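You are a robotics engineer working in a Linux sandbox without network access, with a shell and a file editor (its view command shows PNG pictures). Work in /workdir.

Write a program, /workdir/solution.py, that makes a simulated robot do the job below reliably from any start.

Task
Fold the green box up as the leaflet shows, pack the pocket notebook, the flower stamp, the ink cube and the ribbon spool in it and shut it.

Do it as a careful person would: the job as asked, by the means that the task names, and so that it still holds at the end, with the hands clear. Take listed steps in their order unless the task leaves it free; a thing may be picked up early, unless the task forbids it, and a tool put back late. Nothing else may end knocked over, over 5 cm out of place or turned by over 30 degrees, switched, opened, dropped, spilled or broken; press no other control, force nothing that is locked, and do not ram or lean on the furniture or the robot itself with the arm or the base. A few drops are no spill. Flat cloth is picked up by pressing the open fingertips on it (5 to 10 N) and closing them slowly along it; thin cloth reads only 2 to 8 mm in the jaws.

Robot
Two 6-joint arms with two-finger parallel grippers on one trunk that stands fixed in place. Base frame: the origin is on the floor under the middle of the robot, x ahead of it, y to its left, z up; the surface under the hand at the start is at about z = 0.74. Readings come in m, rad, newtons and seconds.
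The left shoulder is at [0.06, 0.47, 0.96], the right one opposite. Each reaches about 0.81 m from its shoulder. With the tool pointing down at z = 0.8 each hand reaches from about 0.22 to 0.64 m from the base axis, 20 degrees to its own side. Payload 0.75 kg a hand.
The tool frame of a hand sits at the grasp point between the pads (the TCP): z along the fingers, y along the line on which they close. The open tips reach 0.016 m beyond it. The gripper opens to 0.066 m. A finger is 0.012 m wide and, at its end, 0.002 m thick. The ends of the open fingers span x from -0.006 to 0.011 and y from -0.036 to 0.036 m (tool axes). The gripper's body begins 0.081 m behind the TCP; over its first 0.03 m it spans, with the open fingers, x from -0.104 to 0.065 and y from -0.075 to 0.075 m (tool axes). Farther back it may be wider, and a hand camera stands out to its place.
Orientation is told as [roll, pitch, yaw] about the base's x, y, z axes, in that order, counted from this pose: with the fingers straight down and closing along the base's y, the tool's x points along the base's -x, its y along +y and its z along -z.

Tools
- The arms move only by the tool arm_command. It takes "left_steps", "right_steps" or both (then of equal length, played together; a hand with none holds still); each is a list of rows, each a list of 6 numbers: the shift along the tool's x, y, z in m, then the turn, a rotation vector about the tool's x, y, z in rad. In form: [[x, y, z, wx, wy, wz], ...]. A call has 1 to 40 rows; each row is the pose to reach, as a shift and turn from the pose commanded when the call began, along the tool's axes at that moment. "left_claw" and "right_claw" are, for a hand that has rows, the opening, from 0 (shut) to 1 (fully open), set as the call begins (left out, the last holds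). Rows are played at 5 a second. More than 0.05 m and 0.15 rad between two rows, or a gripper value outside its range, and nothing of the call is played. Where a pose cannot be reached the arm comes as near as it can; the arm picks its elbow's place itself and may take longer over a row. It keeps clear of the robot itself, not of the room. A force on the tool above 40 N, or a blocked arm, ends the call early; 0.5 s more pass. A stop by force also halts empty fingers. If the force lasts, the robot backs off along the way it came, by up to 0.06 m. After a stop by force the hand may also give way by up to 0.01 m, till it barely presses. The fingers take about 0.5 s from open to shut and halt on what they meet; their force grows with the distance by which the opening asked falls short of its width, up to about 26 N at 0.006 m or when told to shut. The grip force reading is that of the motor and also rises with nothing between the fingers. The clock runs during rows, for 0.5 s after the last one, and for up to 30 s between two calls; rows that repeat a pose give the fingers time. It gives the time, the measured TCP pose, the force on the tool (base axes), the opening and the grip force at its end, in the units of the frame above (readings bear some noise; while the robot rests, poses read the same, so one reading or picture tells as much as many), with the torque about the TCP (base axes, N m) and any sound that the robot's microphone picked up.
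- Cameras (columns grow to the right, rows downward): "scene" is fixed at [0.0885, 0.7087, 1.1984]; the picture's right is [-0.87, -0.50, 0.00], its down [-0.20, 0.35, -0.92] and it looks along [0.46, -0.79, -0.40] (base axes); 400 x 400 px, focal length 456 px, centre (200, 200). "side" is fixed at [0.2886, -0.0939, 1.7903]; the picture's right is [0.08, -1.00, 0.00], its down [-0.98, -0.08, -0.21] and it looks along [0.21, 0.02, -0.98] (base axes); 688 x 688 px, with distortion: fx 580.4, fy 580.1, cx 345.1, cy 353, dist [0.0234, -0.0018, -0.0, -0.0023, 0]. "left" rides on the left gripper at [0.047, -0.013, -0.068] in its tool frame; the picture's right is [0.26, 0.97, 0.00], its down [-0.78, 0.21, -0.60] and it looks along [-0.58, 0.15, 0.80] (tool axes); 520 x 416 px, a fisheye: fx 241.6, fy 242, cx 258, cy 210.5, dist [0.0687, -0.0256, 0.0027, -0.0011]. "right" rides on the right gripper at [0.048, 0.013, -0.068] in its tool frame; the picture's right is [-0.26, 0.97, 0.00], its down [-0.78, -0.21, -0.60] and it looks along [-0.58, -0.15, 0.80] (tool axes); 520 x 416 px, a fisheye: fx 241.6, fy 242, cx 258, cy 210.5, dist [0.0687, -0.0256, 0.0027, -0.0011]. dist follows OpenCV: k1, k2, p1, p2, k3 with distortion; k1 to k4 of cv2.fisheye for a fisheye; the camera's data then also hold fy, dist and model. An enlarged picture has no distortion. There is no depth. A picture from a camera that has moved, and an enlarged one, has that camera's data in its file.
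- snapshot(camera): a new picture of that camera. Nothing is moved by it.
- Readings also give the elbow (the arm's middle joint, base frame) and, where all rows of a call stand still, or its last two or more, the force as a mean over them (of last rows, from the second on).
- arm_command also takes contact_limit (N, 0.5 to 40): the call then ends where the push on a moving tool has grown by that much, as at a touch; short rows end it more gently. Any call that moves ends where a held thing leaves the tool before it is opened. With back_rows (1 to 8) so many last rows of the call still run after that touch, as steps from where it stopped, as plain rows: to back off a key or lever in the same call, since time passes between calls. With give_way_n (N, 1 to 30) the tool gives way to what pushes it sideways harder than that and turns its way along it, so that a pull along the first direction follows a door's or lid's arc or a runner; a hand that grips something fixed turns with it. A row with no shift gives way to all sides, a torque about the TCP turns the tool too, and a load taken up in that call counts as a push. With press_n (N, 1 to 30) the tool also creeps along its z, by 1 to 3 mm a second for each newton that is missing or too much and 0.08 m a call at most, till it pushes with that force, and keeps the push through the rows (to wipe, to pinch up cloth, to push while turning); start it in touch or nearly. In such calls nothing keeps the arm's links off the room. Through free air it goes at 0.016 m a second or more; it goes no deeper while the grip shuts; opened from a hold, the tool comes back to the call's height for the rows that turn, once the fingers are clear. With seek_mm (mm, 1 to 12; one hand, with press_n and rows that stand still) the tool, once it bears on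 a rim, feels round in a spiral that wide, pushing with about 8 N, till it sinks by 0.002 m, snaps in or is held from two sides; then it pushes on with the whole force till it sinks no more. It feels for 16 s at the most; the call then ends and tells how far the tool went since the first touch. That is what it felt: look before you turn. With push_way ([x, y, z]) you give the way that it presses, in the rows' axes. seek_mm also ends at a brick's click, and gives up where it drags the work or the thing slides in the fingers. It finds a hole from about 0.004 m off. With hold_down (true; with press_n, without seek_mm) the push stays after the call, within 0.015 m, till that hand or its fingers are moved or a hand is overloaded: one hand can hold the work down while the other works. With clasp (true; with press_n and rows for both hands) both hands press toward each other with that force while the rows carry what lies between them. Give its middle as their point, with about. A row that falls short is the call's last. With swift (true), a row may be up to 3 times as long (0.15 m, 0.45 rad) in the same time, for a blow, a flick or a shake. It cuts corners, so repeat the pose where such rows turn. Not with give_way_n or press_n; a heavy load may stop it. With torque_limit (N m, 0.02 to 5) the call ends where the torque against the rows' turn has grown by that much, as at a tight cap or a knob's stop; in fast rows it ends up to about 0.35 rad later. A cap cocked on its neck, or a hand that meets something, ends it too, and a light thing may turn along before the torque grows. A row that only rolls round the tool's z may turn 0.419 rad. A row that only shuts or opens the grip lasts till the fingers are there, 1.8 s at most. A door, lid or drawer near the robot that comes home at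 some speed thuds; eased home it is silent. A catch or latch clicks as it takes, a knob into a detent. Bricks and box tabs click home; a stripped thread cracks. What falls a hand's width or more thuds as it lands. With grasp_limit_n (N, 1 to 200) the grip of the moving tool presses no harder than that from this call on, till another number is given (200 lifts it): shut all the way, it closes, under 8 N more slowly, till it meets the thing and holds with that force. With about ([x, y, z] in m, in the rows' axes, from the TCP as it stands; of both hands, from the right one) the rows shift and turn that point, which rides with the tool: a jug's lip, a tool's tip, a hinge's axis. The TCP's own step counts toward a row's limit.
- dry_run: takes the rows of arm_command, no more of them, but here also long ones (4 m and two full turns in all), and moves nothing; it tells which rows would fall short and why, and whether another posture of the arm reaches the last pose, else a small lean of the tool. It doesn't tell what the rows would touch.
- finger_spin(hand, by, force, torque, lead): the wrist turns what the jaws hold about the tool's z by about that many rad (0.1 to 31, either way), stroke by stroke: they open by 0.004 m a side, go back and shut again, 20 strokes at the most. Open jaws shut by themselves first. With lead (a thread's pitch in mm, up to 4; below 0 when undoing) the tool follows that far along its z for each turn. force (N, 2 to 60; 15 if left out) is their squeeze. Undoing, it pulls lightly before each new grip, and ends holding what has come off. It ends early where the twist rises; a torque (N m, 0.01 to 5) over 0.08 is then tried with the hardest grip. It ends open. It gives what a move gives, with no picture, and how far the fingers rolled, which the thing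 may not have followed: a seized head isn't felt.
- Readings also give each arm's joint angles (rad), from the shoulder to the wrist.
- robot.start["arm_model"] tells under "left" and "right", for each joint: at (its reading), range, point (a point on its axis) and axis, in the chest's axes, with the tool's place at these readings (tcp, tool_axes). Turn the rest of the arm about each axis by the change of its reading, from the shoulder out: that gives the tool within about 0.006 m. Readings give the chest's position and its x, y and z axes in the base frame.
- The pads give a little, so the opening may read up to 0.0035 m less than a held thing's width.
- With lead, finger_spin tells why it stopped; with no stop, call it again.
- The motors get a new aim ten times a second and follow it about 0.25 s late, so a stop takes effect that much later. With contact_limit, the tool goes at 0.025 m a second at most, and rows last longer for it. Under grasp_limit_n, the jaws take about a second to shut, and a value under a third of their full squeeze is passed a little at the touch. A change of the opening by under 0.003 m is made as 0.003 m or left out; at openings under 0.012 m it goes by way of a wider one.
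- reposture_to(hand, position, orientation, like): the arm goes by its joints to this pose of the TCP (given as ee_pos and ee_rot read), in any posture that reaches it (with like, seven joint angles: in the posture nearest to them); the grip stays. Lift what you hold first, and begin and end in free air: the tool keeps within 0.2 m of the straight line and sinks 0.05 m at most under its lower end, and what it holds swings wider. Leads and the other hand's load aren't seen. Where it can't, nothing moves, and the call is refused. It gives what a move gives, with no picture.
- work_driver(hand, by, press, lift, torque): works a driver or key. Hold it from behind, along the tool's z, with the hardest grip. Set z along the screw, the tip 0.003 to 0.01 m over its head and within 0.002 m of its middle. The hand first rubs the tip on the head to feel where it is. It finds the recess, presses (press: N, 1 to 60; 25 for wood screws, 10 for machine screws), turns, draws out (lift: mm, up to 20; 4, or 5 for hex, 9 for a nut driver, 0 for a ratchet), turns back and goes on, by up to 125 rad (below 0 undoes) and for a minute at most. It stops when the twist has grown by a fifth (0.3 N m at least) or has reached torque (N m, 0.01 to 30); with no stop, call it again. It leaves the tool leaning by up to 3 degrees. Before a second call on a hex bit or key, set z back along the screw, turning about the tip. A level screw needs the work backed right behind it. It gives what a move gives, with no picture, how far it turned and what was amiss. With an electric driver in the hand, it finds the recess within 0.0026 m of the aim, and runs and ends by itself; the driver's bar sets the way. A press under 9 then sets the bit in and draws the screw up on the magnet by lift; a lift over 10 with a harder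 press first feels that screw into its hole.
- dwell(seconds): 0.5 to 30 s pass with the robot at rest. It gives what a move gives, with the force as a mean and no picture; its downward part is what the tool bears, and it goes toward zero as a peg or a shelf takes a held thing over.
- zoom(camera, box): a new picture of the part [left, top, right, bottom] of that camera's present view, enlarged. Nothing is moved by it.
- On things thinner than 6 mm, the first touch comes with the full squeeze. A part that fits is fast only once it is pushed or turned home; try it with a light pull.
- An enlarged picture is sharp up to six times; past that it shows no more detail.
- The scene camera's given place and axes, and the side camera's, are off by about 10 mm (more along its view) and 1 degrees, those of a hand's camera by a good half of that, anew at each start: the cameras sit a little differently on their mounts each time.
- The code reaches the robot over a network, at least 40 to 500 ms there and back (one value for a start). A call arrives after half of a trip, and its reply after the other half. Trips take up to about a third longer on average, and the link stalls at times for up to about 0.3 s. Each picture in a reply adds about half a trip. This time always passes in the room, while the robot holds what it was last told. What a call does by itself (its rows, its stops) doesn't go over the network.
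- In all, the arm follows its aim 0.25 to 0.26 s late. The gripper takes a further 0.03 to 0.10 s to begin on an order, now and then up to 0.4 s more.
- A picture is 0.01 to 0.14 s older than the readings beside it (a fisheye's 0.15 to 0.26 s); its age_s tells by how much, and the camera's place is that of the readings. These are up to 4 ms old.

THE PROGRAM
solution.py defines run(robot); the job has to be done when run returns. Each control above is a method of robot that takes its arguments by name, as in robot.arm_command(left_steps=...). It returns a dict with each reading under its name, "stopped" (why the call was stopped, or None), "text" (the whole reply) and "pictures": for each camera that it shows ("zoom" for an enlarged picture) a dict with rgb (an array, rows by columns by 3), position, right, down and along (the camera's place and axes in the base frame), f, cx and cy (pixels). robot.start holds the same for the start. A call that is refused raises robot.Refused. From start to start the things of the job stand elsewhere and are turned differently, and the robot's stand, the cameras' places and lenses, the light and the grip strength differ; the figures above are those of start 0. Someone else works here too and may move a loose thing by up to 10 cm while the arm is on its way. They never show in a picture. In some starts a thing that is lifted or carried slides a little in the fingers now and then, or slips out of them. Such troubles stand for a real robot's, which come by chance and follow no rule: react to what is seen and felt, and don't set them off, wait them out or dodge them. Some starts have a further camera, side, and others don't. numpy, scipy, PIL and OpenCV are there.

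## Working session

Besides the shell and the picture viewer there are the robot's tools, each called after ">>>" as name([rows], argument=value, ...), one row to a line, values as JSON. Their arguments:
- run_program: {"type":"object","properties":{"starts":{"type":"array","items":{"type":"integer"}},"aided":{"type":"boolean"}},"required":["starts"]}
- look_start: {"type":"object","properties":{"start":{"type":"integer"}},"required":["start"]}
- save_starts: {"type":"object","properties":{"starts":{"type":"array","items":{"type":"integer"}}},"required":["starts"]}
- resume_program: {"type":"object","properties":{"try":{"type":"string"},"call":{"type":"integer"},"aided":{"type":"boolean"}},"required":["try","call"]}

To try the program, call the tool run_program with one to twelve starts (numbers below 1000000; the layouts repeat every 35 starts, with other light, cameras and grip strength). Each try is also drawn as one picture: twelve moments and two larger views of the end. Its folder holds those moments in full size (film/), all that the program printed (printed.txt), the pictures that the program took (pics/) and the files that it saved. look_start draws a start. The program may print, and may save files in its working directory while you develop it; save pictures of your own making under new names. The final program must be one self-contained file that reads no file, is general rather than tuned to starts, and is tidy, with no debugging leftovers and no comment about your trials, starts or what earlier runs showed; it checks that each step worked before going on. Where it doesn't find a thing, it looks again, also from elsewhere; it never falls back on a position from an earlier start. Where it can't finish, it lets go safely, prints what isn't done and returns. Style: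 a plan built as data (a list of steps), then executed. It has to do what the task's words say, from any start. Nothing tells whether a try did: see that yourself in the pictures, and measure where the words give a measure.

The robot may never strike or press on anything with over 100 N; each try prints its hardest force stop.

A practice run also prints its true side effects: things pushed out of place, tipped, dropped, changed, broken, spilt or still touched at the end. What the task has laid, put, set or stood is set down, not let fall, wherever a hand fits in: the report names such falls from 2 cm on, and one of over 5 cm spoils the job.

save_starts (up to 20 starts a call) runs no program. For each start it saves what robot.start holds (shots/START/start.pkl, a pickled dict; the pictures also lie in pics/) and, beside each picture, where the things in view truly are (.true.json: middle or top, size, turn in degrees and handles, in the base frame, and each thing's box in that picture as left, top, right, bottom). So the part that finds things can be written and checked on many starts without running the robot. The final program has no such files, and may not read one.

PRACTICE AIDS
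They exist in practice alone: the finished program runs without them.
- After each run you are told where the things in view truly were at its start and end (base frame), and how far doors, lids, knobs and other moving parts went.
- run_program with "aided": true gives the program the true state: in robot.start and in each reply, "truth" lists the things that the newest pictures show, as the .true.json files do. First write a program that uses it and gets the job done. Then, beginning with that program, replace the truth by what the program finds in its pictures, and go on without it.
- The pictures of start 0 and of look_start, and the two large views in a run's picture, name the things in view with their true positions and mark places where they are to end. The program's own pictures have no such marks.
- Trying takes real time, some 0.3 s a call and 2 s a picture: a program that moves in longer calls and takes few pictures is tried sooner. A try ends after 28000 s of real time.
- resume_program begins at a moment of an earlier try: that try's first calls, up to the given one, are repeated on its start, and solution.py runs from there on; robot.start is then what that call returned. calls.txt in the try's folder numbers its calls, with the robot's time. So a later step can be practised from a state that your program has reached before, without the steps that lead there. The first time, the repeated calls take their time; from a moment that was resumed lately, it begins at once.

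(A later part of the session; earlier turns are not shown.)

```bash
cd /workdir; cat src/f_fold.py
```

```text
# ---------------------------------------------------------------- folding

CREASE_MOMENT = 1.28  # N mm for each mm of a yielding crease
KEPT = 0.6            # the share of a fold that the card keeps once it has been held there
DOUBLE_WALL = 11.5    # the most that the jaws read on the rolled front wall
FRONT = [*FRONT_WALLS, "left front ear", "right front ear", "base"]
HOLDING = {"base": [(x, y) for x in (-40, 0, 40) for y in (-55, 0, 55)],
           "lid": [(x, y) for x in (-45, -20, 20, 45) for y in (15, 45, 75)]}


def resting(T):
    """The pose lifted so that the lowest corner of the fingertips is where their middle was."""
    return raised(T, T[2, 3] - carry(T, SHUT_FINGERS)[:, 2].min())


class Folder(Watcher):
    """Folds the panels."""

    def __init__(self, robot):
        super().__init__(robot)
        self.aims, self.last_sense = {}, {}

    def approach(self, hand, T, width):
        self.travel(hand, T, width)
        self.anchor(hand)

    def press(self, hand, T, force):
        self.move(hand, T, step=2, push=-3 * Z)
        self.stay(hand, 3, push=-0.6 * force * Z)
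        self.stay(hand, 3, push=-force * Z)

    def let_up(self, hand, height=75):
        self.ease(hand, hand.at(hand.goal), hold=2)
        self.move(hand, raised(hand.at(hand.goal), height), step=20)

    def holds(self, hand, panel, spots, boxes, other):
        """The ways to press on one of the spots of a lying panel: from above it, down on it."""
        def path(hand, spot, lean, spin, bearing):
            T = resting(leaning(hand, carry(self.box.pressed().panel(panel), [*spot, CARD / 2]), lean, spin, bearing))
            return [raised(T, 75), T]

        return self.choices([hand], path, 0, [panel], lambda spot, lean, spin, bearing: 0.004 * lean, boxes, other=other,
                            spot=spots, lean=(10, 20, 30, 40), spin=range(0, 360, 45), bearing=(-30, 0, 30))

    def hold_down(self, hold, check=True):
        hand = self.choose([hold]).hand
        above, down = hand.at(hold.postures)
        self.approach(hand, above, 0)
        if check:
            self.check_box(hand)
        self.move(hand, raised(down, 5), step=20)
        self.settle(hand, 2, 2)
        self.press(hand, down, 16)

    def with_holder(self, work, panel, spots, boxes):
        """Picks one of the ways to work, and lets the other hand press on a panel clear of it."""
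        pairs = []
        for hand in {self.other(way.hand) for way in work}:
            ways = [way for way in work if way.hand is not hand][:30]
            with suppress(Trouble):
                holds = self.holds(hand, panel, spots, boxes, False)[:400]
                holder = hand.balls(np.array([hold.postures[1] for hold in holds])[:, None], 0)
                for way in ways:
                    if pairs and way.score + holds[0].score <= max(pair[0] for pair in pairs):
                        break
                    gaps = ball_gap(holder, way.hand.balls(way.postures, 14)).min(-1)
                    scores = way.score + np.array([hold.score for hold in holds]) + 2 * np.minimum(gaps / 25 - 1, 0)
                    i = np.argmax(np.where(gaps > 3, scores, -99))
                    if gaps[i] > 3:
                        pairs.append((scores[i], way, holds[i], gaps[i]))
        if not pairs:
            raise Trouble("the two hands do not fit together at the box")
        _, way, hold, gap = max(pairs, key=lambda pair: pair[0])
        self.worst = min(self.worst, gap / 25)
        self.park(self.choose([way]).hand)
        self.hold_down(hold)
        return way

    def pinch(self, hand, grip, length, angle, dip):
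        """Presses one fingertip down behind a crease, closes the other on the panel's edge and rolls it up."""
        def at(roll, width, up=CARD / 2):
            return grip(-7, up + 0.02 * max(roll, 0), roll, width)

        span = length * cos(angle)
        dip = -1 if angle > 4 else dip
        self.move(hand, at(dip, span + 12, 7), width=span + 12)
        self.settle(hand)
        self.press(hand, at(dip, span + 12), 25)
        inward = unit(grip(-1, 0)[:3, 3] - grip(0, 0)[:3, 3])
        self.stay(hand, 4, width=span - 10, grasp_limit_n=10, push=4 * inward - min(25, 54 - hand.force[2]) * Z)
        held = np.clip(hand.width, span - 3, span + 7)
        self.move(hand, *[at(roll, held - 0.05 * roll)
                          for roll in (*np.linspace(dip, 1, 7)[1:], 2, 3.5, 5, 6.5, 8, *range(10, 35, 2))])
        last = 46 if self.gripping(hand, span - 5, OPEN) else 34
        self.move(hand, at(last, held - 2.3), swing=2, push=2 * inward - 20 * Z, hold=8)
        self.ease(hand, at(last, held - 2.3, 4), hold=2)
        self.move(hand, at(last, held - 2.3, 18), at(last - 6, held, 30), width=span + 15, step=8)

    def start_fold(self, name):
        """Brings a flat panel off the table; returns the hand and its way of gripping."""
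        def path(hand, along, lean, flip):
            grip = jaws(self.box.pressed().crease(name), along, lean, flip)
            return [grip(-9, 80, 0, 58), *[grip(-9, 1.5, roll, 58) for roll in (-3, 20, 46)], grip(0, 32), grip(-14, 29, 26)]

        panels = [name, "inner wall"] if name == "wall top" else [name]
        length = LENGTH[name] + sum(LENGTH[n] - 2.8 for n in panels[1:])
        spots = full_height(name, (-30, -15, 0, 15, 30, 40)) if len(panels) == 1 else (-15, 0, 15)
        way = self.choose(self.choices(self.hands, path, 50, [*panels, PANELS[name].parent, "base"],
                                       lambda along, lean, flip: 0.012 * abs(lean) + 0.001 * abs(along), other=False,
                                       along=spots, lean=LEANS, flip=(0, 1)))
        hand = way.hand
        if inset(self.table, carry(self.box.crease(name), [way.options["along"], length, 0])) < 12:
            raise Trouble(f"the {name} hangs over the table's edge")
        self.park(self.other(hand))
        self.approach(hand, way.postures[0], OPEN)
        self.check_box(hand)
        for dip in (-2.4, -3, -1.6, -3.6, None):
            angle = sum(self.box.angle[n] for n in panels)
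            if angle > 15:
                return hand, way.options
            if dip is None:
                raise Trouble(f"the {name} does not come off the table")
            grip = jaws(self.box.pressed().crease(name), **way.options)
            self.pinch(hand, grip, length, max(angle, 0), dip)
            self.move(hand, grip(-9, 70, 0, 58), width=OPEN, swing=7)
            self.box.angle[panels[-1]] = 25
            self.check_fingertip(hand, grip, name, panels[-1])

    def check_fingertip(self, hand, grip, name, folded):
        """Reads a pinched crease. If the card hangs on the fingertip, sets it down and pulls the finger out of it."""
        before = self.box
        with suppress(Trouble):
            self.read_box(self.box_views([hand]), [folded], 30)
            if self.box.crease(name)[2, 3] < before.crease(name)[2, 3] + 25:
                return
        self.box, panel = before, "lid" if "lid" in name else "base"
        self.move(hand, grip(-7, 2, 3, OPEN), step=8)
        hold = min(self.holds(self.other(hand), panel, HOLDING[panel], None, True),
                   key=lambda hold: np.linalg.norm((hold.hand.at(hold.postures[1]) - hand.at())[:3, 3]) / 150 - hold.score)
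        self.hold_down(hold, check=False)
        self.move(hand, grip(-7, 30, 3, OPEN), step=3)
        self.move(hand, grip(-7, 70, 0, OPEN))
        self.let_up(hold.hand)
        raise Trouble("the card clung to a fingertip")

    def stand_up(self, name):
        """Gets a panel's edge off the table, closes the jaws on it, which stands it up, and leans it inward."""
        hand, options = self.start_fold(name)
        grip, length, angle = jaws(self.box.pressed().crease(name), **options), LENGTH[name], self.box.angle[name]
        span, rise = length * cos(angle), length * sin(angle)
        height = min(length - rise + 2, length - 8)

        def at(lean):
            return grip(height * cos(lean), height * sin(lean), lean - 90)

        self.move(hand, grip(-6, 12, -2, span + 18), width=span + 18)
        self.move(hand, grip(-2, 2.5, -2, span + 10), step=5)
        self.settle(hand)
        self.stay(hand, 2, width=span + 10, push=-3 * Z)
        self.stay(hand, 4, width=0, grasp_limit_n=15)
        self.move(hand, *[grip((length - rise / sin(t) / 2) * cos(t), length * sin(t) - rise + 2)
                          for t in np.linspace(angle, 90, 12)], hold=2)
        self.move(hand, *map(at, np.linspace(90, 114, 4)), width=0, grasp_limit_n=200, push=-3 * Z, hold=25)
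        self.ease(hand, *map(at, np.linspace(114, 88, 4)))
        self.move(hand, grip(-3, height, 0, 30), width=30, hold=2)
        self.box.angle[name] = 65
        self.move(hand, grip(-3, 85, 0, 30), step=20)

    def overfold(self, name, goal):
        """Which way and how far to push a panel for it to rest at goal, allowing for what the last push gave."""
        short, sense = goal - self.box.angle[name], self.last_sense.pop(name, 0)
        if sense and abs(short) < 16:
            self.aims[name, sense] = min(self.aims[name, sense] + short * (1.4 if sense > 0 else 1), 168)
        sense = 1 if short > 0 else -1
        return sense, self.aims.setdefault((name, sense), goal / KEPT + 1 if sense > 0 else goal + 2)

    def sweep(self, name, goal, at, out, back, width, cost, **options):
        """Pushes a panel along the poses at(hand, angle, face) and holds it there, so that it comes to rest at goal."""
        crease, start = self.box.pressed().crease(name), self.box.angle[name]
        sense, over = self.overfold(name, goal)
        holder = "lid" if "lid" in name else "base"

        def path(hand, **mix):
            first = at(hand, start - 16 * sense, -sense, **mix)
            return [raised(first, 60), first, *[at(hand, angle, -sense, **mix) for angle in np.linspace(start, over, 4)[1:]]]

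        ways = self.choices(self.hands, path, width(over), [name, PANELS[name].parent], cost, other=False, **options)
        way = self.with_holder(ways, holder, HOLDING[holder], [self.box, self.box.folded({name: over})])
        hand = way.hand

        def poses(angles):
            return [at(hand, angle, -sense, **way.options) for angle in angles]

        self.approach(hand, way.postures[0], width(start - 16 * sense))
        self.move(hand, *poses([start - 16 * sense]), step=15)
        self.settle(hand, 2, 2)
        load = CREASE_MOMENT * BREADTH[name] / out * (sense > 0)
        angles = np.linspace(start, over, int(abs(over - start) / 6) + 2)
        for stretch in filter(len, [angles[angles < 0], *np.array_split(angles[angles >= 0], 4), *[[over]] * 6]):
            ahead = sense * (crease @ turn(0, stretch[-1]))[:3, 2]
            self.move(hand, *poses(stretch), width=width(stretch[0]), swing=7, push=load * ahead, hold=len(stretch) == 1)
            lag = self.miss(hand) @ ahead
            if lag > 14:
                raise Trouble(f"the {name} is stuck")
            if stretch[-1] == over and lag < 0.8:
                break
            load = np.clip(load + 0.6 * lag / hand.give(ahead), -3, 18)
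        self.wait(10)
        self.ease(hand, *poses(np.linspace(over, goal - sense * back, 10)), swing=7)
        self.box.angle[name], self.last_sense[name] = goal, sense
        self.let_up(hand, 60)
        self.let_up(self.other(hand))

    def lay_over(self, name, goal):
        """Over-folds a standing panel with the shut fingertips, or pushes it back if it leans in too far.

        Till the panel leans inward, the fingers ride along with its edge, on which they would not slide.
        """
        crease, out = self.box.pressed().crease(name), LENGTH[name] - 10

        def at(hand, angle, face, along, lean, twist):
            axes = leaning(hand, crease[:3, 3], lean, 0)
            axes = axes @ turn(2, heading(inverse(axes) @ crease) - 90 + twist)
            panel, steep = [crease @ turn(0, a) for a in (angle, max(angle, 105) if face < 0 else angle)]
            return pose(LENGTH[name] * (panel - steep)[:3, 1]) @ touching(steep, name, along, out, axes, face)

        self.sweep(name, goal, at, out, -28 if goal > self.box.angle[name] else 10, lambda angle: 0,
                   lambda along, lean, twist: 0.006 * lean + 0.002 * abs(along) + 0.006 * abs(wrap(twist, 180)),
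                   along=full_height(name, (-40, -20, 0, 20, 40)), lean=(0, 10, 20, 30), twist=range(0, 360, 30))
        self.box.angle.update({ear: min(self.box.angle[ear], -42) for ear in CARRIED[name][1:] if self.box.angle[ear] < 20})

    def turn_ear(self, name, goal):
        """Turns an ear in between the jaws, pushing low on it and down so that its side keeps its angle."""
        crease, out = self.box.crease(name), LENGTH[name] - 8

        def width(angle):
            return 36 if angle < 0 else 10

        def at(hand, angle, face, lean, flip):
            push = (crease @ turn(0, np.clip(angle, 0, 135)))[:3, 2]
            late = np.clip((angle - 70) / 70, 0, 1)
            down = unit(leaning(hand, crease[:3, 3], lean, 0)[:3, 2] + 0.2 * late * push)
            x = unit(np.cross(push, down))
            axes = np.stack([x, np.cross(down, x), down], 1)
            place = carry(crease @ turn(0, angle), [-(3 + 4 * late) * np.sign(crease[2, 0]), out, face * CARD / 2])
            return pose(place - face * axes[:, 1] * width(angle) / 2, axes) @ turn(2, 180 * flip)

        self.sweep(name, goal, at, out, 4, width, lambda lean, flip: 0.02 * lean, lean=(0, 5, 10, 15, 20), flip=(0, 1))

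    def lift_front(self):
        self.let_up(self.start_fold("wall top")[0], 20)

    def front_point(self, name, out, wall, top=0, inner=0):
        """A point on the outer face of a front panel, out from and above the front crease."""
        box = self.box.folded({"front wall": wall, "wall top": top, "inner wall": inner})
        return carry(inverse(box.crease("front wall")) @ box.panel(name), [0, out, -CARD / 2])[1:]

    def front_way(self, keys, spots, lean=LEANS, flip=(0, 1)):
        def path(hand, **mix):
            return [T for stretch in keys(**mix) for T, _ in (stretch[0], stretch[-1])]

        ways = self.choices(self.hands, path, 40, FRONT, lambda lean, flip: 0.008 * abs(lean), other=False, lean=lean, flip=flip)
        way = self.with_holder(ways, "base", [(x, y) for x in spots for y in (45, 62)], [self.box])
        return way.hand, keys(**way.options)

    def outer_finger(self, lean, flip, along=0):
        grip = jaws(self.box.crease("front wall"), along, lean, flip)
        return lambda point, roll, width: (grip(*(point - width * np.array([cos(roll), sin(roll)])), roll, width), width)

    def raise_front(self):
        """Lifts the front wall with the outer finger and bends its upper part in over the ears."""
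        top, inner = self.box.angle["wall top"] + 9, self.box.angle["inner wall"] + 18

        def keys(lean, flip):
            at = self.outer_finger(lean, flip)
            under = [at(np.array(point), -45, 50) for point in ((112, 70), (112, 6), (112, 3), (92, 3))]
            rise = [at(self.front_point("inner wall", 36, wall, top, inner), -45, 50) for wall in np.linspace(0, 90, 12)]
            over = [at(self.front_point("inner wall", 34, wall, 18, bend), -45 + 0.3 * (bend - inner), 50)
                    for wall, bend in zip((89, 84, 79, 76, 75, 75, 75, 75), np.linspace(inner, 104, 8))]
            return under, rise[:4], rise[4:8], rise[8:], over[:4], over[4:]

        hand, (under, *stretches) = self.front_way(keys, (-30, 0, 30))
        under = [T for T, _ in under]
        self.approach(hand, under[0], 50)
        self.move(hand, under[1], step=15)
        self.settle(hand)
        self.move(hand, *under[2:], step=5)
        for stretch in stretches:
            self.move(hand, *[T for T, _ in stretch])
            self.correct(hand)
        self.settle(hand)
        self.wait(10)
        self.ease(hand, *[T for T, _ in stretches[-1][::-1]], raised(stretches[-2][0][0], 15))
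        self.move(hand, hand.at(hand.goal) @ shift(0, 0, -45), step=15)
        self.box.angle.update({"front wall": 50, "wall top": 7, "inner wall": 60})
        self.let_up(self.other(hand))

    def roll_front(self):
        """Backs the front wall near one end with one finger, rolls the inner wall down with the other and locks it."""
        wall, end = self.box.angle["front wall"], -self.box.side()

        def keys(lean, flip):
            at = self.outer_finger(lean, flip, 45 * end)
            first = self.front_point("front wall", 38, wall - 10)
            come = [at(first + back, -45, OPEN) for back in (45, 0)]
            rise = [at(self.front_point("front wall", 38 - 4 * share, wall + share * (90 - wall)), -45 - 17 * share, OPEN)
                    for share in np.linspace(0, 1, 6)]
            down = [at(self.front_point("front wall", 30, 90), -56, width) for width in (66, 60, 54)]
            for way, top, height in ((160, 8, 30), (180, 12, 30), (200, 16, 29), (215, 18, 27), (230, 18, 24),
                                     (245, 25, 21), (255, 50, 19)):
                back = self.front_point("front wall", height, 90)
                span = back - self.front_point("inner wall", 33, 90, top, way - 90 - top)
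                down.append(at(back, np.degrees(np.arctan2(span[1], span[0])), np.hypot(*span)))
            return come, rise, down + [at(self.front_point("front wall", 19, 90), 0, 9)]

        hand, (come, rise, down) = self.front_way(keys, [-36 * end], lean=[15 * end], flip=[int(end > 0)])
        inward = -self.box.crease("front wall")[:3, 1]
        self.approach(hand, come[0][0], OPEN)
        self.move(hand, come[1][0])
        self.settle(hand)
        self.move(hand, *[T for T, _ in rise], push=7 * inward, hold=2)
        self.box.angle["front wall"], self.clicks = 90, 0
        for (T, _), (_, width) in zip(down[1:], down):
            self.move(hand, T, width=width, step=4, swing=3, hold=1, grasp_limit_n=200,
                      push=(2 + 5 * np.clip(width / 20 - 1, 0, 1)) * inward - 6 * (width < 46) * Z)
        self.stay(hand, 7, width=0, push=-12 * Z)
        self.seat_inner_wall(hand, down[-1][0])
        self.box.angle.update({"wall top": 84, "inner wall": 96, "left front ear": 90, "right front ear": 90})
        self.let_up(self.other(hand))
        self.lock_front(hand, end)

    def seat_inner_wall(self, hand, clamped):
        """Where the tabs catch on the floor, rolls the shut jaws outward, so that the inner one draws them up."""
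        axis = self.box.crease("front wall")[:3, 0]
        for roll in (-6, -12, -18, -24, 0):
            if roll and self.gripping(hand, 5, DOUBLE_WALL):
                continue
            rolled = pose(clamped[:3, 3], Rotation.from_rotvec(np.radians(roll) * axis).as_matrix() @ clamped[:3, :3])
            self.move(hand, rolled, push=(5 if roll else -12) * Z, hold=3)
        self.wait(4)
        if not self.gripping(hand, 5, DOUBLE_WALL + 1):
            raise Trouble("the inner wall does not come down")

    def lock_front(self, clamp, end):
        """Presses on the clamped wall's top till the tabs click home, with a finger's flank well behind its thin tip."""
        self.stay(clamp, 6, width=0, grasp_limit_n=7, push=-4 * Z)
        hand, crease = self.other(clamp), self.box.crease("front wall")
        crease = crease @ shift(0, (inverse(crease) @ clamp.at())[1, 3], 0)

        def path(hand, along, lean, swing, flip):
            flank = crease @ shift(along, -7.5, 49) @ turn(2, swing) @ turn(0, lean)
            T = flank @ shift(0, 10.7, -20) @ turn(0, 180) @ turn(2, 180 * flip)
            return [raised(T, 60), T]

        way = self.choose(self.choices([hand], path, 0, FRONT, lambda along, lean, swing, flip: 0.02 * (65 - lean), room=12,
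                                       along=-end * np.array([25, 35, 45]), lean=(60, 65), swing=(-10, 0, 10), flip=(0, 1)))
        above, down = path(hand, **way.options)
        self.approach(hand, above, 0)
        self.move(hand, raised(down, 12))
        self.settle(hand)
        self.move(hand, down, step=2, push=-3 * Z)
        for force in (10, 16, 20, 23, 26, 28, 30, 32, 34):
            self.stay(hand, 4, push=-force * Z)
            if np.linalg.norm(hand.force) > (31 if self.clicks >= 2 else 35):
                break
        self.wait(10)
        self.let_up(hand, 50)
        self.ease(clamp, clamp.at(clamp.goal), width=24, hold=3)
        self.let_up(clamp)
```

```bash
cd /workdir; cat src/g_lid.py src/h_pack.py
```

```text
# ---------------------------------------------------------------- the lid

Hold = namedtuple("Hold", "hand wall above down")


class Closer(Folder):
    """Raises and shuts the lid."""

    def lid_hands(self):
        """The hand on the side of the lid and the other one."""
        return self.hands[::self.box.side()]

    def lid_ways(self, hand, boxes, name, out, first=None):
        """The ways to push the lid through the states of the boxes, with the fingertips so far out on a panel."""
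        def path(hand, along, lean, swing, spin):
            axes = self.box.place @ turn(2, swing) @ turn(0, -lean) @ DOWN @ turn(2, spin)
            return ([pose(carry(self.box.place, [along, *first]), axes[:3, :3])] if first else []) + [
                touching(box.panel(name), name, along, out, axes) for box in boxes]

        return self.choices([hand], path, 0, ["lid", "lid flap"],
                            lambda along, lean, swing, spin: 0.005 * abs(swing) + 0.004 * abs(along),
                            stages=boxes[:1] * bool(first) + boxes, other=False, room=15,
                            along=(-25, 0, 25), lean=(40, 48), swing=range(-45, 46, 15), spin=range(0, 360, 45))

    def clear_of(self, ways, width, work):
        """Chooses the best of the ways that keeps clear of the other hand's way of working."""
        others = work.hand.balls(work.postures, 0)
        gaps = [ball_gap(way.hand.balls(way.postures[:, None], width), others).min() for way in ways]
        ways = [way._replace(score=min(way.score, gap / 20)) for way, gap in zip(ways, gaps) if gap > 3]
        if not ways:
            raise Trouble("no hand can hold the box")
        return self.choose(sorted(ways, key=lambda way: -way.score))

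    def front_hold(self, hand, box, work):
        """The best way for a hand to clamp the front wall."""
        def path(hand, along, lean, flip):
            T = jaws(self.box.crease("front wall"), along, lean, flip)(-3, 28)
            return [T @ shift(0, 0, -55), T]

        ways = self.choices([hand], path, 24, FRONT, lambda along, lean, flip: 0.005 * abs(lean) + 0.008 * abs(along), [box],
                            other=False, room=15, along=range(-40, 41, 10), lean=(-30, -15, 0, 15, 30), flip=(0, 1))
        return Hold(hand, "front wall", *hand.at(self.clear_of(ways, 24, work).postures))

    def from_front(self, lean, swing, spin):
        """The axes of a hand that points at the box from before its front wall."""
        return self.box.place @ turn(2, swing) @ turn(0, lean) @ DOWN @ turn(2, spin)

    def pin_front(self, hand, boxes, work):
        """Holds the box down with a finger's flank on the top of its front wall."""
        top = self.box.folded({"front wall": 90, "wall top": 90}).panel("wall top")

        def path(hand, **options):
            T = touching(top, "wall top", 0, 24, self.from_front(**options))
            return [raised(T, 25) @ shift(0, 0, -45), raised(T, 9), T]

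        ways = self.choices([hand], path, 0, FRONT, lambda lean, swing, spin: 0.005 * abs(swing) + 0.01 * (55 - lean), boxes,
                            other=False, room=15, lean=(45, 55), swing=(-40, -20, 0, 20, 40), spin=range(0, 360, 45))
        away, above, down = hand.at(self.clear_of(ways, 0, work).postures)
        self.park(work.hand)
        self.approach(hand, away, 0)
        self.check_box(hand)
        self.move(hand, above)
        self.settle(hand, 2, 2)
        self.press(hand, down, 10)
        return above, away

    def take_hold(self, hold):
        """Clamps a wall; the front wall only lightly, since a hard grip eases its tabs out."""
        self.park(self.other(hold.hand))
        self.approach(hold.hand, hold.above, 24)
        self.check_box(hold.hand)
        self.move(hold.hand, hold.down)
        self.settle(hold.hand)
        self.stay(hold.hand, 6, width=0, grasp_limit_n=11 if hold.wall in FRONT else 200)
        if not self.gripping(hold.hand, 0.8, 13):
            raise Trouble("the jaws missed the wall")

    def drop_hold(self, hold):
        self.ease(hold.hand, hold.down, width=24, hold=2, grasp_limit_n=200)
        self.move(hold.hand, hold.above)

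    def raise_back(self, angle):
        """Lifts the box by its front wall to get under the lid, then pushes the back wall up to the angle."""
        hand, holder = self.lid_hands()
        folds = [(12, 3), (20, 6), (30, 10), *[(wall, 14) for wall in np.linspace(45, angle, 4)]]
        boxes = [self.box.folded({"back wall": wall, "lid": lid}) for wall, lid in folds]
        last = "lid" if self.box.angle["lid flap"] > 45 else "lid flap"
        way = self.choose(self.lid_ways(hand, boxes, last, LENGTH[last] - 23, (CREASE[last][1, 3] + LENGTH[last] - 16, 18)))
        hold = self.front_hold(holder, boxes[-1], way)
        under, *sweep = hand.at(way.postures)
        behind = pose(50 * self.box.place[:3, 1])
        self.take_hold(hold)
        self.move(holder, raised(hold.down, 75))
        self.approach(hand, raised(behind @ under, 90), 0)
        self.move(hand, behind @ under, under)
        self.move_both({holder: [hold.down], hand: [sweep[0]]}, {holder: -5 * Z}, step=6)
        self.move(hand, *sweep[1:])
        self.wait(10)
        self.move(hand, *sweep[-2:2:-1], behind @ sweep[3])
        self.box.angle.update({"back wall": angle / 2 - 2, "lid": 2})
        self.drop_hold(hold)

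    def lay_back(self):
        """Presses the raised lid back on the table, where its wings and flap can be folded."""
        hand, holder = self.lid_hands()
        boxes = [self.box.folded({name: share * self.box.angle[name] for name in LID}) for share in np.linspace(1, 0, 6)]

        def path(hand, along, lean, spin):
            axes = leaning(hand, carry(self.box.place, [along, 200, 0]), lean, spin)
            poses = [touching(box.panel("lid"), "lid", along, 70, axes, 1) for box in boxes]
            return [raised(poses[0], 50), *poses]

        way = self.choose(self.choices([hand], path, 0, LID, lambda along, lean, spin: 0.01 * abs(lean) + 0.003 * abs(along),
                                       stages=boxes[:1] + boxes, other=False, room=15,
                                       along=(-25, 0, 25), lean=(-10, 0, 10, 20), spin=range(0, 360, 45)))
        above, *down = hand.at(way.postures)
        way_out = self.pin_front(holder, boxes[:1], way)
        self.approach(hand, above, 0)
        self.move(hand, *down, step=8)
        self.press(hand, down[-1], 8)
        self.wait(10)
        self.box.angle.update(boxes[-1].angle)
        self.let_up(hand)
        self.ease(holder, *way_out, step=8)

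    def lid_at(self, hand, angle):
        """The pose straight below the hand in which it holds the lid at an angle."""
        T = hand.at(hand.goal)
        panel = self.box.folded({"back wall": 90, "lid": angle}).panel("lid")
        fingers = carry(inverse(panel) @ T, SHUT_FINGERS)
        return raised(T, (-CARD / 2 - fingers[fingers[:, 1] < LENGTH["lid"], 2].max()) / panel[2, 2])

    def lower_lid(self, hand, angle, force):
        """Takes the lid down in short stretches and makes sure that it follows."""
        start = self.box.angle["lid"]
        hand.trim = np.zeros(6)
        for self.box.angle["lid"] in np.linspace(start, angle, int(abs(angle - start) / 6) + 2)[1:]:
            self.move(hand, self.lid_at(hand, self.box.angle["lid"]), step=4, push=-force * Z)
            if self.miss(hand)[2] < -13:
                raise Trouble("the lid catches on a wall")
        self.keep_still(hand)

    def tuck_flap(self, hand, holder):
        """Pushes the flap in past the front wall while the lid comes down on it; farther in if it lands on the wall."""
        lid = self.box.angle["lid"]
        flap = inverse(self.box.place) @ self.box.folded({"lid flap": 90}).panel("lid flap")
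        height = max(carry(flap, [0, LENGTH["lid flap"], 0])[2] + 13, 72)

        def path(hand, **options):
            return [pose(carry(self.box.place, [0, y, height + up]), self.from_front(**options)[:3, :3])
                    for y, up in ((-125, 22), (-98, 0), (-66, 0), (-64, -11))]

        way = self.choose(self.choices([holder], path, 0, [*FRONT, "lid", "lid flap"],
                                       lambda lean, swing, spin: 0.005 * abs(swing), room=15, lean=(50, 60),
                                       swing=(-40, -20, 0, 20, 40), spin=range(0, 360, 45)))
        away, before, pushed, low = holder.at(way.postures)
        inward = self.box.place[:3, 1]
        self.approach(holder, away, 0)
        self.move(holder, before)
        self.settle(holder)
        for farther in (0, 5, 10):
            self.move_both({hand: [self.lid_at(hand, lid)], holder: [pose(farther * inward) @ pushed]},
                           {hand: np.zeros(3), holder: 5 * inward}, step=3)
            self.settle(holder)
            self.move_both({hand: [self.lid_at(hand, 80)], holder: [pose(farther * inward) @ low]}, {hand: -2 * Z},
                           step=2, hold=2)
            if self.miss(hand)[2] > -3.5:
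                break
        else:
            raise Trouble("the flap does not go in")
        self.ease(holder, before, away)

    def shut_lid(self):
        """Swings the lid over while the other hand holds the box, tucks the flap in and presses the lid home."""
        hand, holder = self.lid_hands()
        wall, lid = self.box.angle["back wall"], self.box.angle["lid"]
        end = max(48, lid + 3)
        folds = zip((wall - 12, wall, (wall + 90) / 2, 90, 90, 90), lid + (end - lid) * np.array([0, 0, 0.1, 0.2, 0.6, 1]))
        boxes = [self.box.folded(dict(zip(LID, fold))) for fold in folds]
        way = self.choose(self.lid_ways(hand, boxes, "lid", 115))
        sweep = hand.at(way.postures)
        way_out = self.pin_front(holder, boxes[-1:], way)
        self.approach(hand, sweep[0], 0)
        self.move(hand, *sweep[1:])
        self.keep_still(hand)
        self.box.angle.update(boxes[-1].angle)
        self.ease(holder, *way_out, step=8)
        self.park(holder)
        self.lower_lid(hand, 70, 1.5)
        self.look(["lid", "lid flap"], [holder])
        self.tuck_flap(hand, holder)
        self.box.angle.update({"lid": 80, "lid flap": 100})
        self.park(holder)
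        self.lower_lid(hand, 90, 6)
        self.press(hand, self.lid_at(hand, 90), 16)
        self.wait(10)
        self.box.angle.update({"lid": 90, "lid flap": 90})
        self.let_up(hand, 100)
        self.wait(10)


# ---------------------------------------------------------------- moving things and the box

GRIP_HEIGHT = 6.0
CREEP = 0.2  # the share of their way by which fingertips slide on card that they drag
WALLS = ["front wall", "left side", "right side"]
INSIDE = np.array([(-77, -64), (77, -64), (77, 75), (-77, 75)], float)


def between(A, B, share, yaw):
    """Level poses on the straight way from A to B, turning by yaw."""
    share = np.asarray(share, float)
    return pose(A[:3, 3] + share[..., None] * (B - A)[:3, 3], about(2, np.radians(heading(A) + share * yaw)))


def outline(name, place):
    return carry(place, np.c_[footprint(name), np.zeros(len(footprint(name)))])


def hull_balls(name, places):
    """Small spheres on the faces of a thing in each of the places."""
    half = THINGS[name].size / 2 - 4
    points = grid(*[np.linspace(-half[i], half[i], int(half[i] / 8) + 2) for i in (0, 1)], 4).reshape(-1, 3)
    if THINGS[name].corners > 4:
        points[:, :2] *= np.minimum(1, half[0] / (np.hypot(*points[:, :2].T) + 1e-9))[:, None]
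    return points @ np.swapaxes(places[..., :3, :3], -1, -2) + places[..., None, :3, 3], np.full(len(points), 4.0)


class Packer(Closer):
    """Slides the box, and carries the things."""

    def in_box(self, name):
        return name in self.things and inset(INSIDE, outline(name, inverse(self.box.place) @ self.things[name])).min() > 0

    def gap_round(self, name, places, but=()):
        """The free room round a thing in each of the places."""
        balls = hull_balls(name, places)
        return np.min([block_gap(block, *balls) for block in self.obstacles() if block.name not in (name, *but)], 0)

    def grips(self, name, goals, release):
        """The ways to take a thing by its sides and to put it at one of the goals, opening by release there."""
        kind, place = THINGS[name], self.things[name]

        def path(hand, goal, side, lean, flip):
            grip = shift(0, 0, GRIP_HEIGHT) @ turn(2, 90) @ turn(1, lean) @ DOWN @ turn(2, 180 * flip)
            ends = place @ turn(2, side) @ grip, goals[goal] @ grip
            return [ends[0] @ shift(0, 0, -95), ends[0], ends[1], ends[1] @ shift(0, 0, -70)]

        ways = []
        for hand in self.hands:
            mixes = [dict(goal=goal, side=side, lean=lean, flip=flip) for goal in range(len(goals))
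                     for side in range(0, 360, kind.period) for lean in LEANS for flip in (0, 1)]
            q = hand.solve(np.array([path(hand, **mix) for mix in mixes]))
            margin = np.minimum(hand.margin(q[:, :2]), hand.margin(q[:, 2:]))
            for i in np.flatnonzero(margin > 0):
                ways.append(Choice(min(margin[i] / 0.2, 1) - 0.012 * abs(mixes[i]["lean"]) - 0.01 * mixes[i]["goal"]
                                   - 0.04 * np.abs(q[i, 1] - q[i, 2]).max(), hand, mixes[i], q[i]))
        found = []
        for way in sorted(ways, key=lambda way: -way.score)[:300]:
            rooms = [self.clearance(way.hand, q, min(kind.size[0] + more, OPEN), [name, "base"], None, False).min()
                     for q, more in ((way.postures[:2], 22), (way.postures[2:], release))]
            if min(rooms) > 0:
                found.append(way._replace(score=way.score + min(min(rooms) / 8 - 1, 0)))
            if found and max(other.score for other in found) >= way.score:
                break
        if not found:
            raise Trouble(f"no grip takes the {name} where it belongs")
        return sorted(found, key=lambda way: -way.score)

    def see_thing(self, hand, name):
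        """Looks at a thing from the hand; returns how far it lies from where it was expected."""
        known = self.things[name]
        area = [(known[i, 3] - 170, known[i, 3] + 170) for i in (0, 1)]
        if self.note_things([self.view(hand.name)], [name], area, 1.0):
            self.seek([name])
            return np.inf
        yaw = wrap(heading(self.things[name]) - heading(known), THINGS[name].period) * (THINGS[name].corners <= 4)
        self.things[name] = pose(self.things[name][:3, 3], known[:3, :3]) @ turn(2, yaw)
        return np.linalg.norm((self.things[name] - known)[:2, 3]) + abs(yaw)

    def carry_way(self, hand, name, grip, start, goal):
        """Level poses for a held thing from start to goal, as low over the table as they can be."""
        heights, found = np.array([14, 36, 62, 90, 125, 160, 195, 230]), []
        corners = [[carry(self.box.place, [side * x, y, 0]) for y in ys]
                   for side in (-1, 1) for x in (120, 165) for ys in ((0,), (120,), (300, 60))]
        for vias, extra in itertools.product([[]] + corners, (0, 360, -360)):
            stops = np.array([start[:3, 3], *vias, goal[:3, 3]])
            gone = np.r_[0, np.linalg.norm(np.diff(stops, axis=0), axis=1).cumsum()]
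            yaw = wrap(heading(goal) - heading(start)) + extra
            share = np.linspace(0, 1, int(max(gone[-1] / 20, abs(yaw) / 8)) + 3)
            level = between(start, goal, np.clip(share / 0.8, 0, 1), yaw)
            level[:, :2, 3] = np.stack([np.interp(share * gone[-1], gone, stops[:, i]) for i in (0, 1)], 1)
            if hand.margin(np.r_[[hand.goal], hand.solve(level @ grip)]) <= 0:
                continue
            poses = pose(heights[:, None] * Z)[:, None] @ level
            q = hand.solve(poses @ grip)
            free = ((self.gap_round(name, poses) > 8) & (hand.margin(q[..., None, :]) > 0)
                    & (self.clearance(hand, q, hand.width, []) > 6))
            free[:2, [0, -1]] |= free[2, [0, -1]]
            lifts = np.pad(free.argmax(0), 2, mode="edge")
            lifts = sliding_window_view(lifts, 5).max(1)
            if free[lifts, np.arange(len(level))].all():
                falls = heights[lifts] + 400 * (inset(self.table, level[:, :3, 3]) < 15)
                found.append((np.maximum(falls, 25).sum(), list(poses[lifts, np.arange(len(level))])))
        if not found:
            raise Trouble(f"no free way for the {name}")
        return min(found, key=lambda way: way[0])[1]

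    def set_down(self, hand, T, release):
        """Lowers the load till it rests, lets it go and draws the fingers back."""
        self.move(hand, T, step=3, push=-2 * Z, hold=2)
        hand.load = None
        self.ease(hand, T, width=min(hand.width + release + 1.5, OPEN), hold=3, grasp_limit_n=200)
        self.move(hand, T @ shift(0, 0, -70), step=8)

    def put(self, name, goals, release):
        """Takes a thing to one of the goals."""
        size = THINGS[name].size
        for _ in range(4):
            way = self.choose(self.grips(name, goals, release))
            hand, known = way.hand, self.things[name]
            self.park(self.other(hand))
            self.approach(hand, way.postures[0], OPEN)
            if self.see_thing(hand, name) < 12:
                break
        else:
            raise Trouble(f"the {name} keeps moving")
        start, goal = self.things[name] @ turn(2, way.options["side"]), goals[way.options["goal"]]
        grip = inverse(known @ turn(2, way.options["side"])) @ hand.at(way.postures[1])
        self.move(hand, start @ grip @ shift(0, 0, -size[2] - 4), width=min(size[0] + 22, OPEN), step=15)
        self.settle(hand)
        self.move(hand, start @ grip, step=4, hold=1)
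        if hand.at()[2, 3] - (start @ grip)[2, 3] > size[2] - GRIP_HEIGHT - 5:
            raise Trouble(f"a finger came down on the {name}")
        self.settle(hand, 2, 2)
        self.stay(hand, 6, width=0, grasp_limit_n=22)
        if not self.gripping(hand, size[0] - 6, size[0] + 4):
            raise Trouble(f"the jaws missed the {name}")
        hand.load = name
        del self.things[name]
        poses = self.carry_way(hand, name, grip, start, goal)
        self.move(hand, *[T @ grip for T in poses], step=20, swing=8)
        if not self.gripping(hand, size[0] - 6, size[0] + 6):
            raise Trouble(f"the {name} slipped out")
        self.settle(hand)
        self.move(hand, raised(goal @ grip, 8), step=8)
        self.settle(hand, 2)
        self.set_down(hand, goal @ grip, release)
        self.things[name] = goal
        self.see_thing(hand, name)

    def pack(self, name):
        slot = THINGS[name].slot
        places = dict.fromkeys(slot[0, 3] * np.array([1, -1, 1.07, -1.07]))
        goals = [self.box.place @ shift(x - slot[0, 3], 0, 0) @ slot for x in places]
        gaps = np.array([self.gap_round(name, goal, ["base"]) for goal in goals])
        if gaps.max() < 0:
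            raise Trouble(f"the {name}'s place in the box is taken")
        self.put(name, list(itertools.compress(goals, gaps >= min(gaps.max(), 6))), 7)

    def put_aside(self, name):
        """Takes a thing out of the way, to a free place far out at its side of the table."""
        side, radius = np.sign(self.things[name][1, 3]), np.linalg.norm(footprint(name), axis=1).max()
        spots = grid(np.arange(240, 600, 20), side * np.arange(320, 600, 20), TABLE).reshape(-1, 3)
        gaps = np.minimum(*[self.gap_round(name, pose(spots) @ turn(2, yaw)) for yaw in (0, 90)])
        costs = np.linalg.norm((spots[:, :2] - (390, 500 * side)) * (0.5, 1), axis=1) - 2 * np.minimum(gaps, 50)
        free = np.flatnonzero((inset(self.table, spots) > radius + 15) & (gaps > 25))
        if not len(free):
            raise Trouble(f"there is no room to put the {name} aside")
        self.put(name, [pose(spots[i]) @ turn(2, yaw) for i in sorted(free, key=costs.item)[:3] for yaw in (0, 90)], 16)

    def drag(self, boxes):
        """Presses a hand on each end of the lying box and takes it through the places of the boxes."""
        first, last = boxes[0].place, boxes[-1].place
        boxes = [*boxes, self.box.moved(between(first, last, 1 + CREEP, wrap(heading(last) - heading(first))))]

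        def path(hand, spot, lean, spin, bearing):
            poses = [resting(leaning(hand, carry(box.place, [*spot, CARD / 2]), lean, spin, bearing)) for box in boxes]
            return [raised(poses[0], 75), *poses, raised(poses[-1], 75)]

        def on_table(ys):
            return [spot for spot in itertools.product((0, -35, 35), ys)
                    if inset(self.table, np.array([carry(box.place, [*spot, 0]) for box in boxes])).min() > 30]

        creep = 1.5 * CREEP * (inverse(first) @ last)[1, 3]
        front = (-160 - min(creep, 0), -100, -50, 0) if self.box.angle["inner wall"] < 3 else (0, 50)
        back = (305 - 45 * (self.box.angle["lid flap"] > 3) - max(creep, 0), 205, 160)
        ways = [self.choices([hand], path, 0, [*FRONT, "lid", "lid flap"],
                             lambda spot, lean, spin, bearing: 0.006 * lean + 0.002 * np.hypot(spot[0], spot[1] - ys[0]),
                             stages=[boxes[0], *boxes, boxes[-1]], other=False,
                             spot=on_table(ys), lean=(10, 25, 40), spin=range(0, 360, 45), bearing=(0, -50, 50))[:12]
                for hand, ys in zip(self.lid_hands(), (back, front))]
        pair = max(itertools.product(*ways), key=lambda pair: sum(way.score for way in pair) + min(
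            ball_gap(*[way.hand.balls(way.postures, 0) for way in pair]).min() / 15, 3))
        paths = {way.hand: path(self.choose([way]).hand, **way.options) for way in pair}
        self.park()
        for hand, poses in paths.items():
            self.approach(hand, poses[0], 0)
        self.check_box(hand)
        for hand, poses in paths.items():
            self.move(hand, raised(poses[1], 5), step=20)
            self.press(hand, poses[1], 9)
        self.move_both({hand: poses[2:-1] for hand, poses in paths.items()},
                       {hand: 8 * unit((poses[-2] - poses[1])[:3, 3]) - 9 * Z for hand, poses in paths.items()}, hold=2)
        self.box.place = last
        for hand in paths:
            self.let_up(hand)

    def tow_ways(self, boxes):
        """The ways to clamp a standing wall and to take the box through the places of the boxes."""
        def path(hand, wall, along, lean, flip):
            poses = [jaws(box.crease(wall), along, lean, flip)(-3 * (wall in FRONT), 30) for box in boxes]
            return [poses[0] @ shift(0, 0, -55), *poses, poses[-1] @ shift(0, 0, -55)]

        with suppress(Trouble):
            return self.choices(self.hands, path, 18, FRONT + WALLS,
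                                lambda wall, along, lean, flip: 0.008 * abs(lean) + 0.001 * abs(along) + 0.2 * (wall in FRONT),
                                stages=[boxes[0], *boxes, boxes[-1]], other=False, room=12,
                                wall=[name for name in WALLS if 84 < self.box.angle[name] < 102],
                                along=(-30, 0, 30), lean=(-30, -15, 0, 15, 30), flip=(0, 1))

    def tow(self, way, goal):
        above, down, *along, away = way.hand.at(way.postures)
        self.take_hold(Hold(way.hand, way.options["wall"], above, down))
        self.move(way.hand, *[raised(T, 1.5) for T in along], step=8, swing=2, hold=2)
        self.settle(way.hand, 1, 3)
        self.box.place = goal
        self.drop_hold(Hold(way.hand, way.options["wall"], away, along[-1]))

    def slide(self, goal):
        """Moves the box, with what is in it, along the table."""
        start, packed = self.box.place, list(filter(self.in_box, self.things))
        boxes = [self.box.moved(place) for place in between(start, goal, np.linspace(0, 1, 7), wrap(heading(goal) - heading(start)))]
        gaps = [self.leaflet_gap(box) for box in boxes]
        if min(gaps) < min(gaps[0] - 2, 5):
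            raise Trouble("the box would touch the leaflet")
        self.brush_past(boxes, set(self.things) - set(packed))
        inside = {name: self.things.pop(name) for name in packed}
        try:
            ways, lying = self.tow_ways(boxes), self.box.angle["back wall"] < 12
            if ways and (ways[0].score > 0.3 or not lying):
                self.tow(self.choose(ways), goal)
            elif lying:
                self.drag(boxes)
            else:
                raise Trouble("no hand can tow the box")
        finally:
            self.things.update({name: self.box.place @ inverse(start) @ place for name, place in inside.items()})

    def leaflet_gap(self, box):
        return block_gap(self.leaflet, np.concatenate([carry(box.panel(name), OUTLINE[name]) for name in PANELS]), 0)

    def brush_past(self, boxes, names):
        for name in names:
            balls = hull_balls(name, self.things[name])
            if min(block_gap(block, *balls) for box in boxes for block in box.blocks()) < 14:
                self.in_the_way(name)

    def in_the_way(self, name):
        raise Trouble(f"the {name} is in the way")
```

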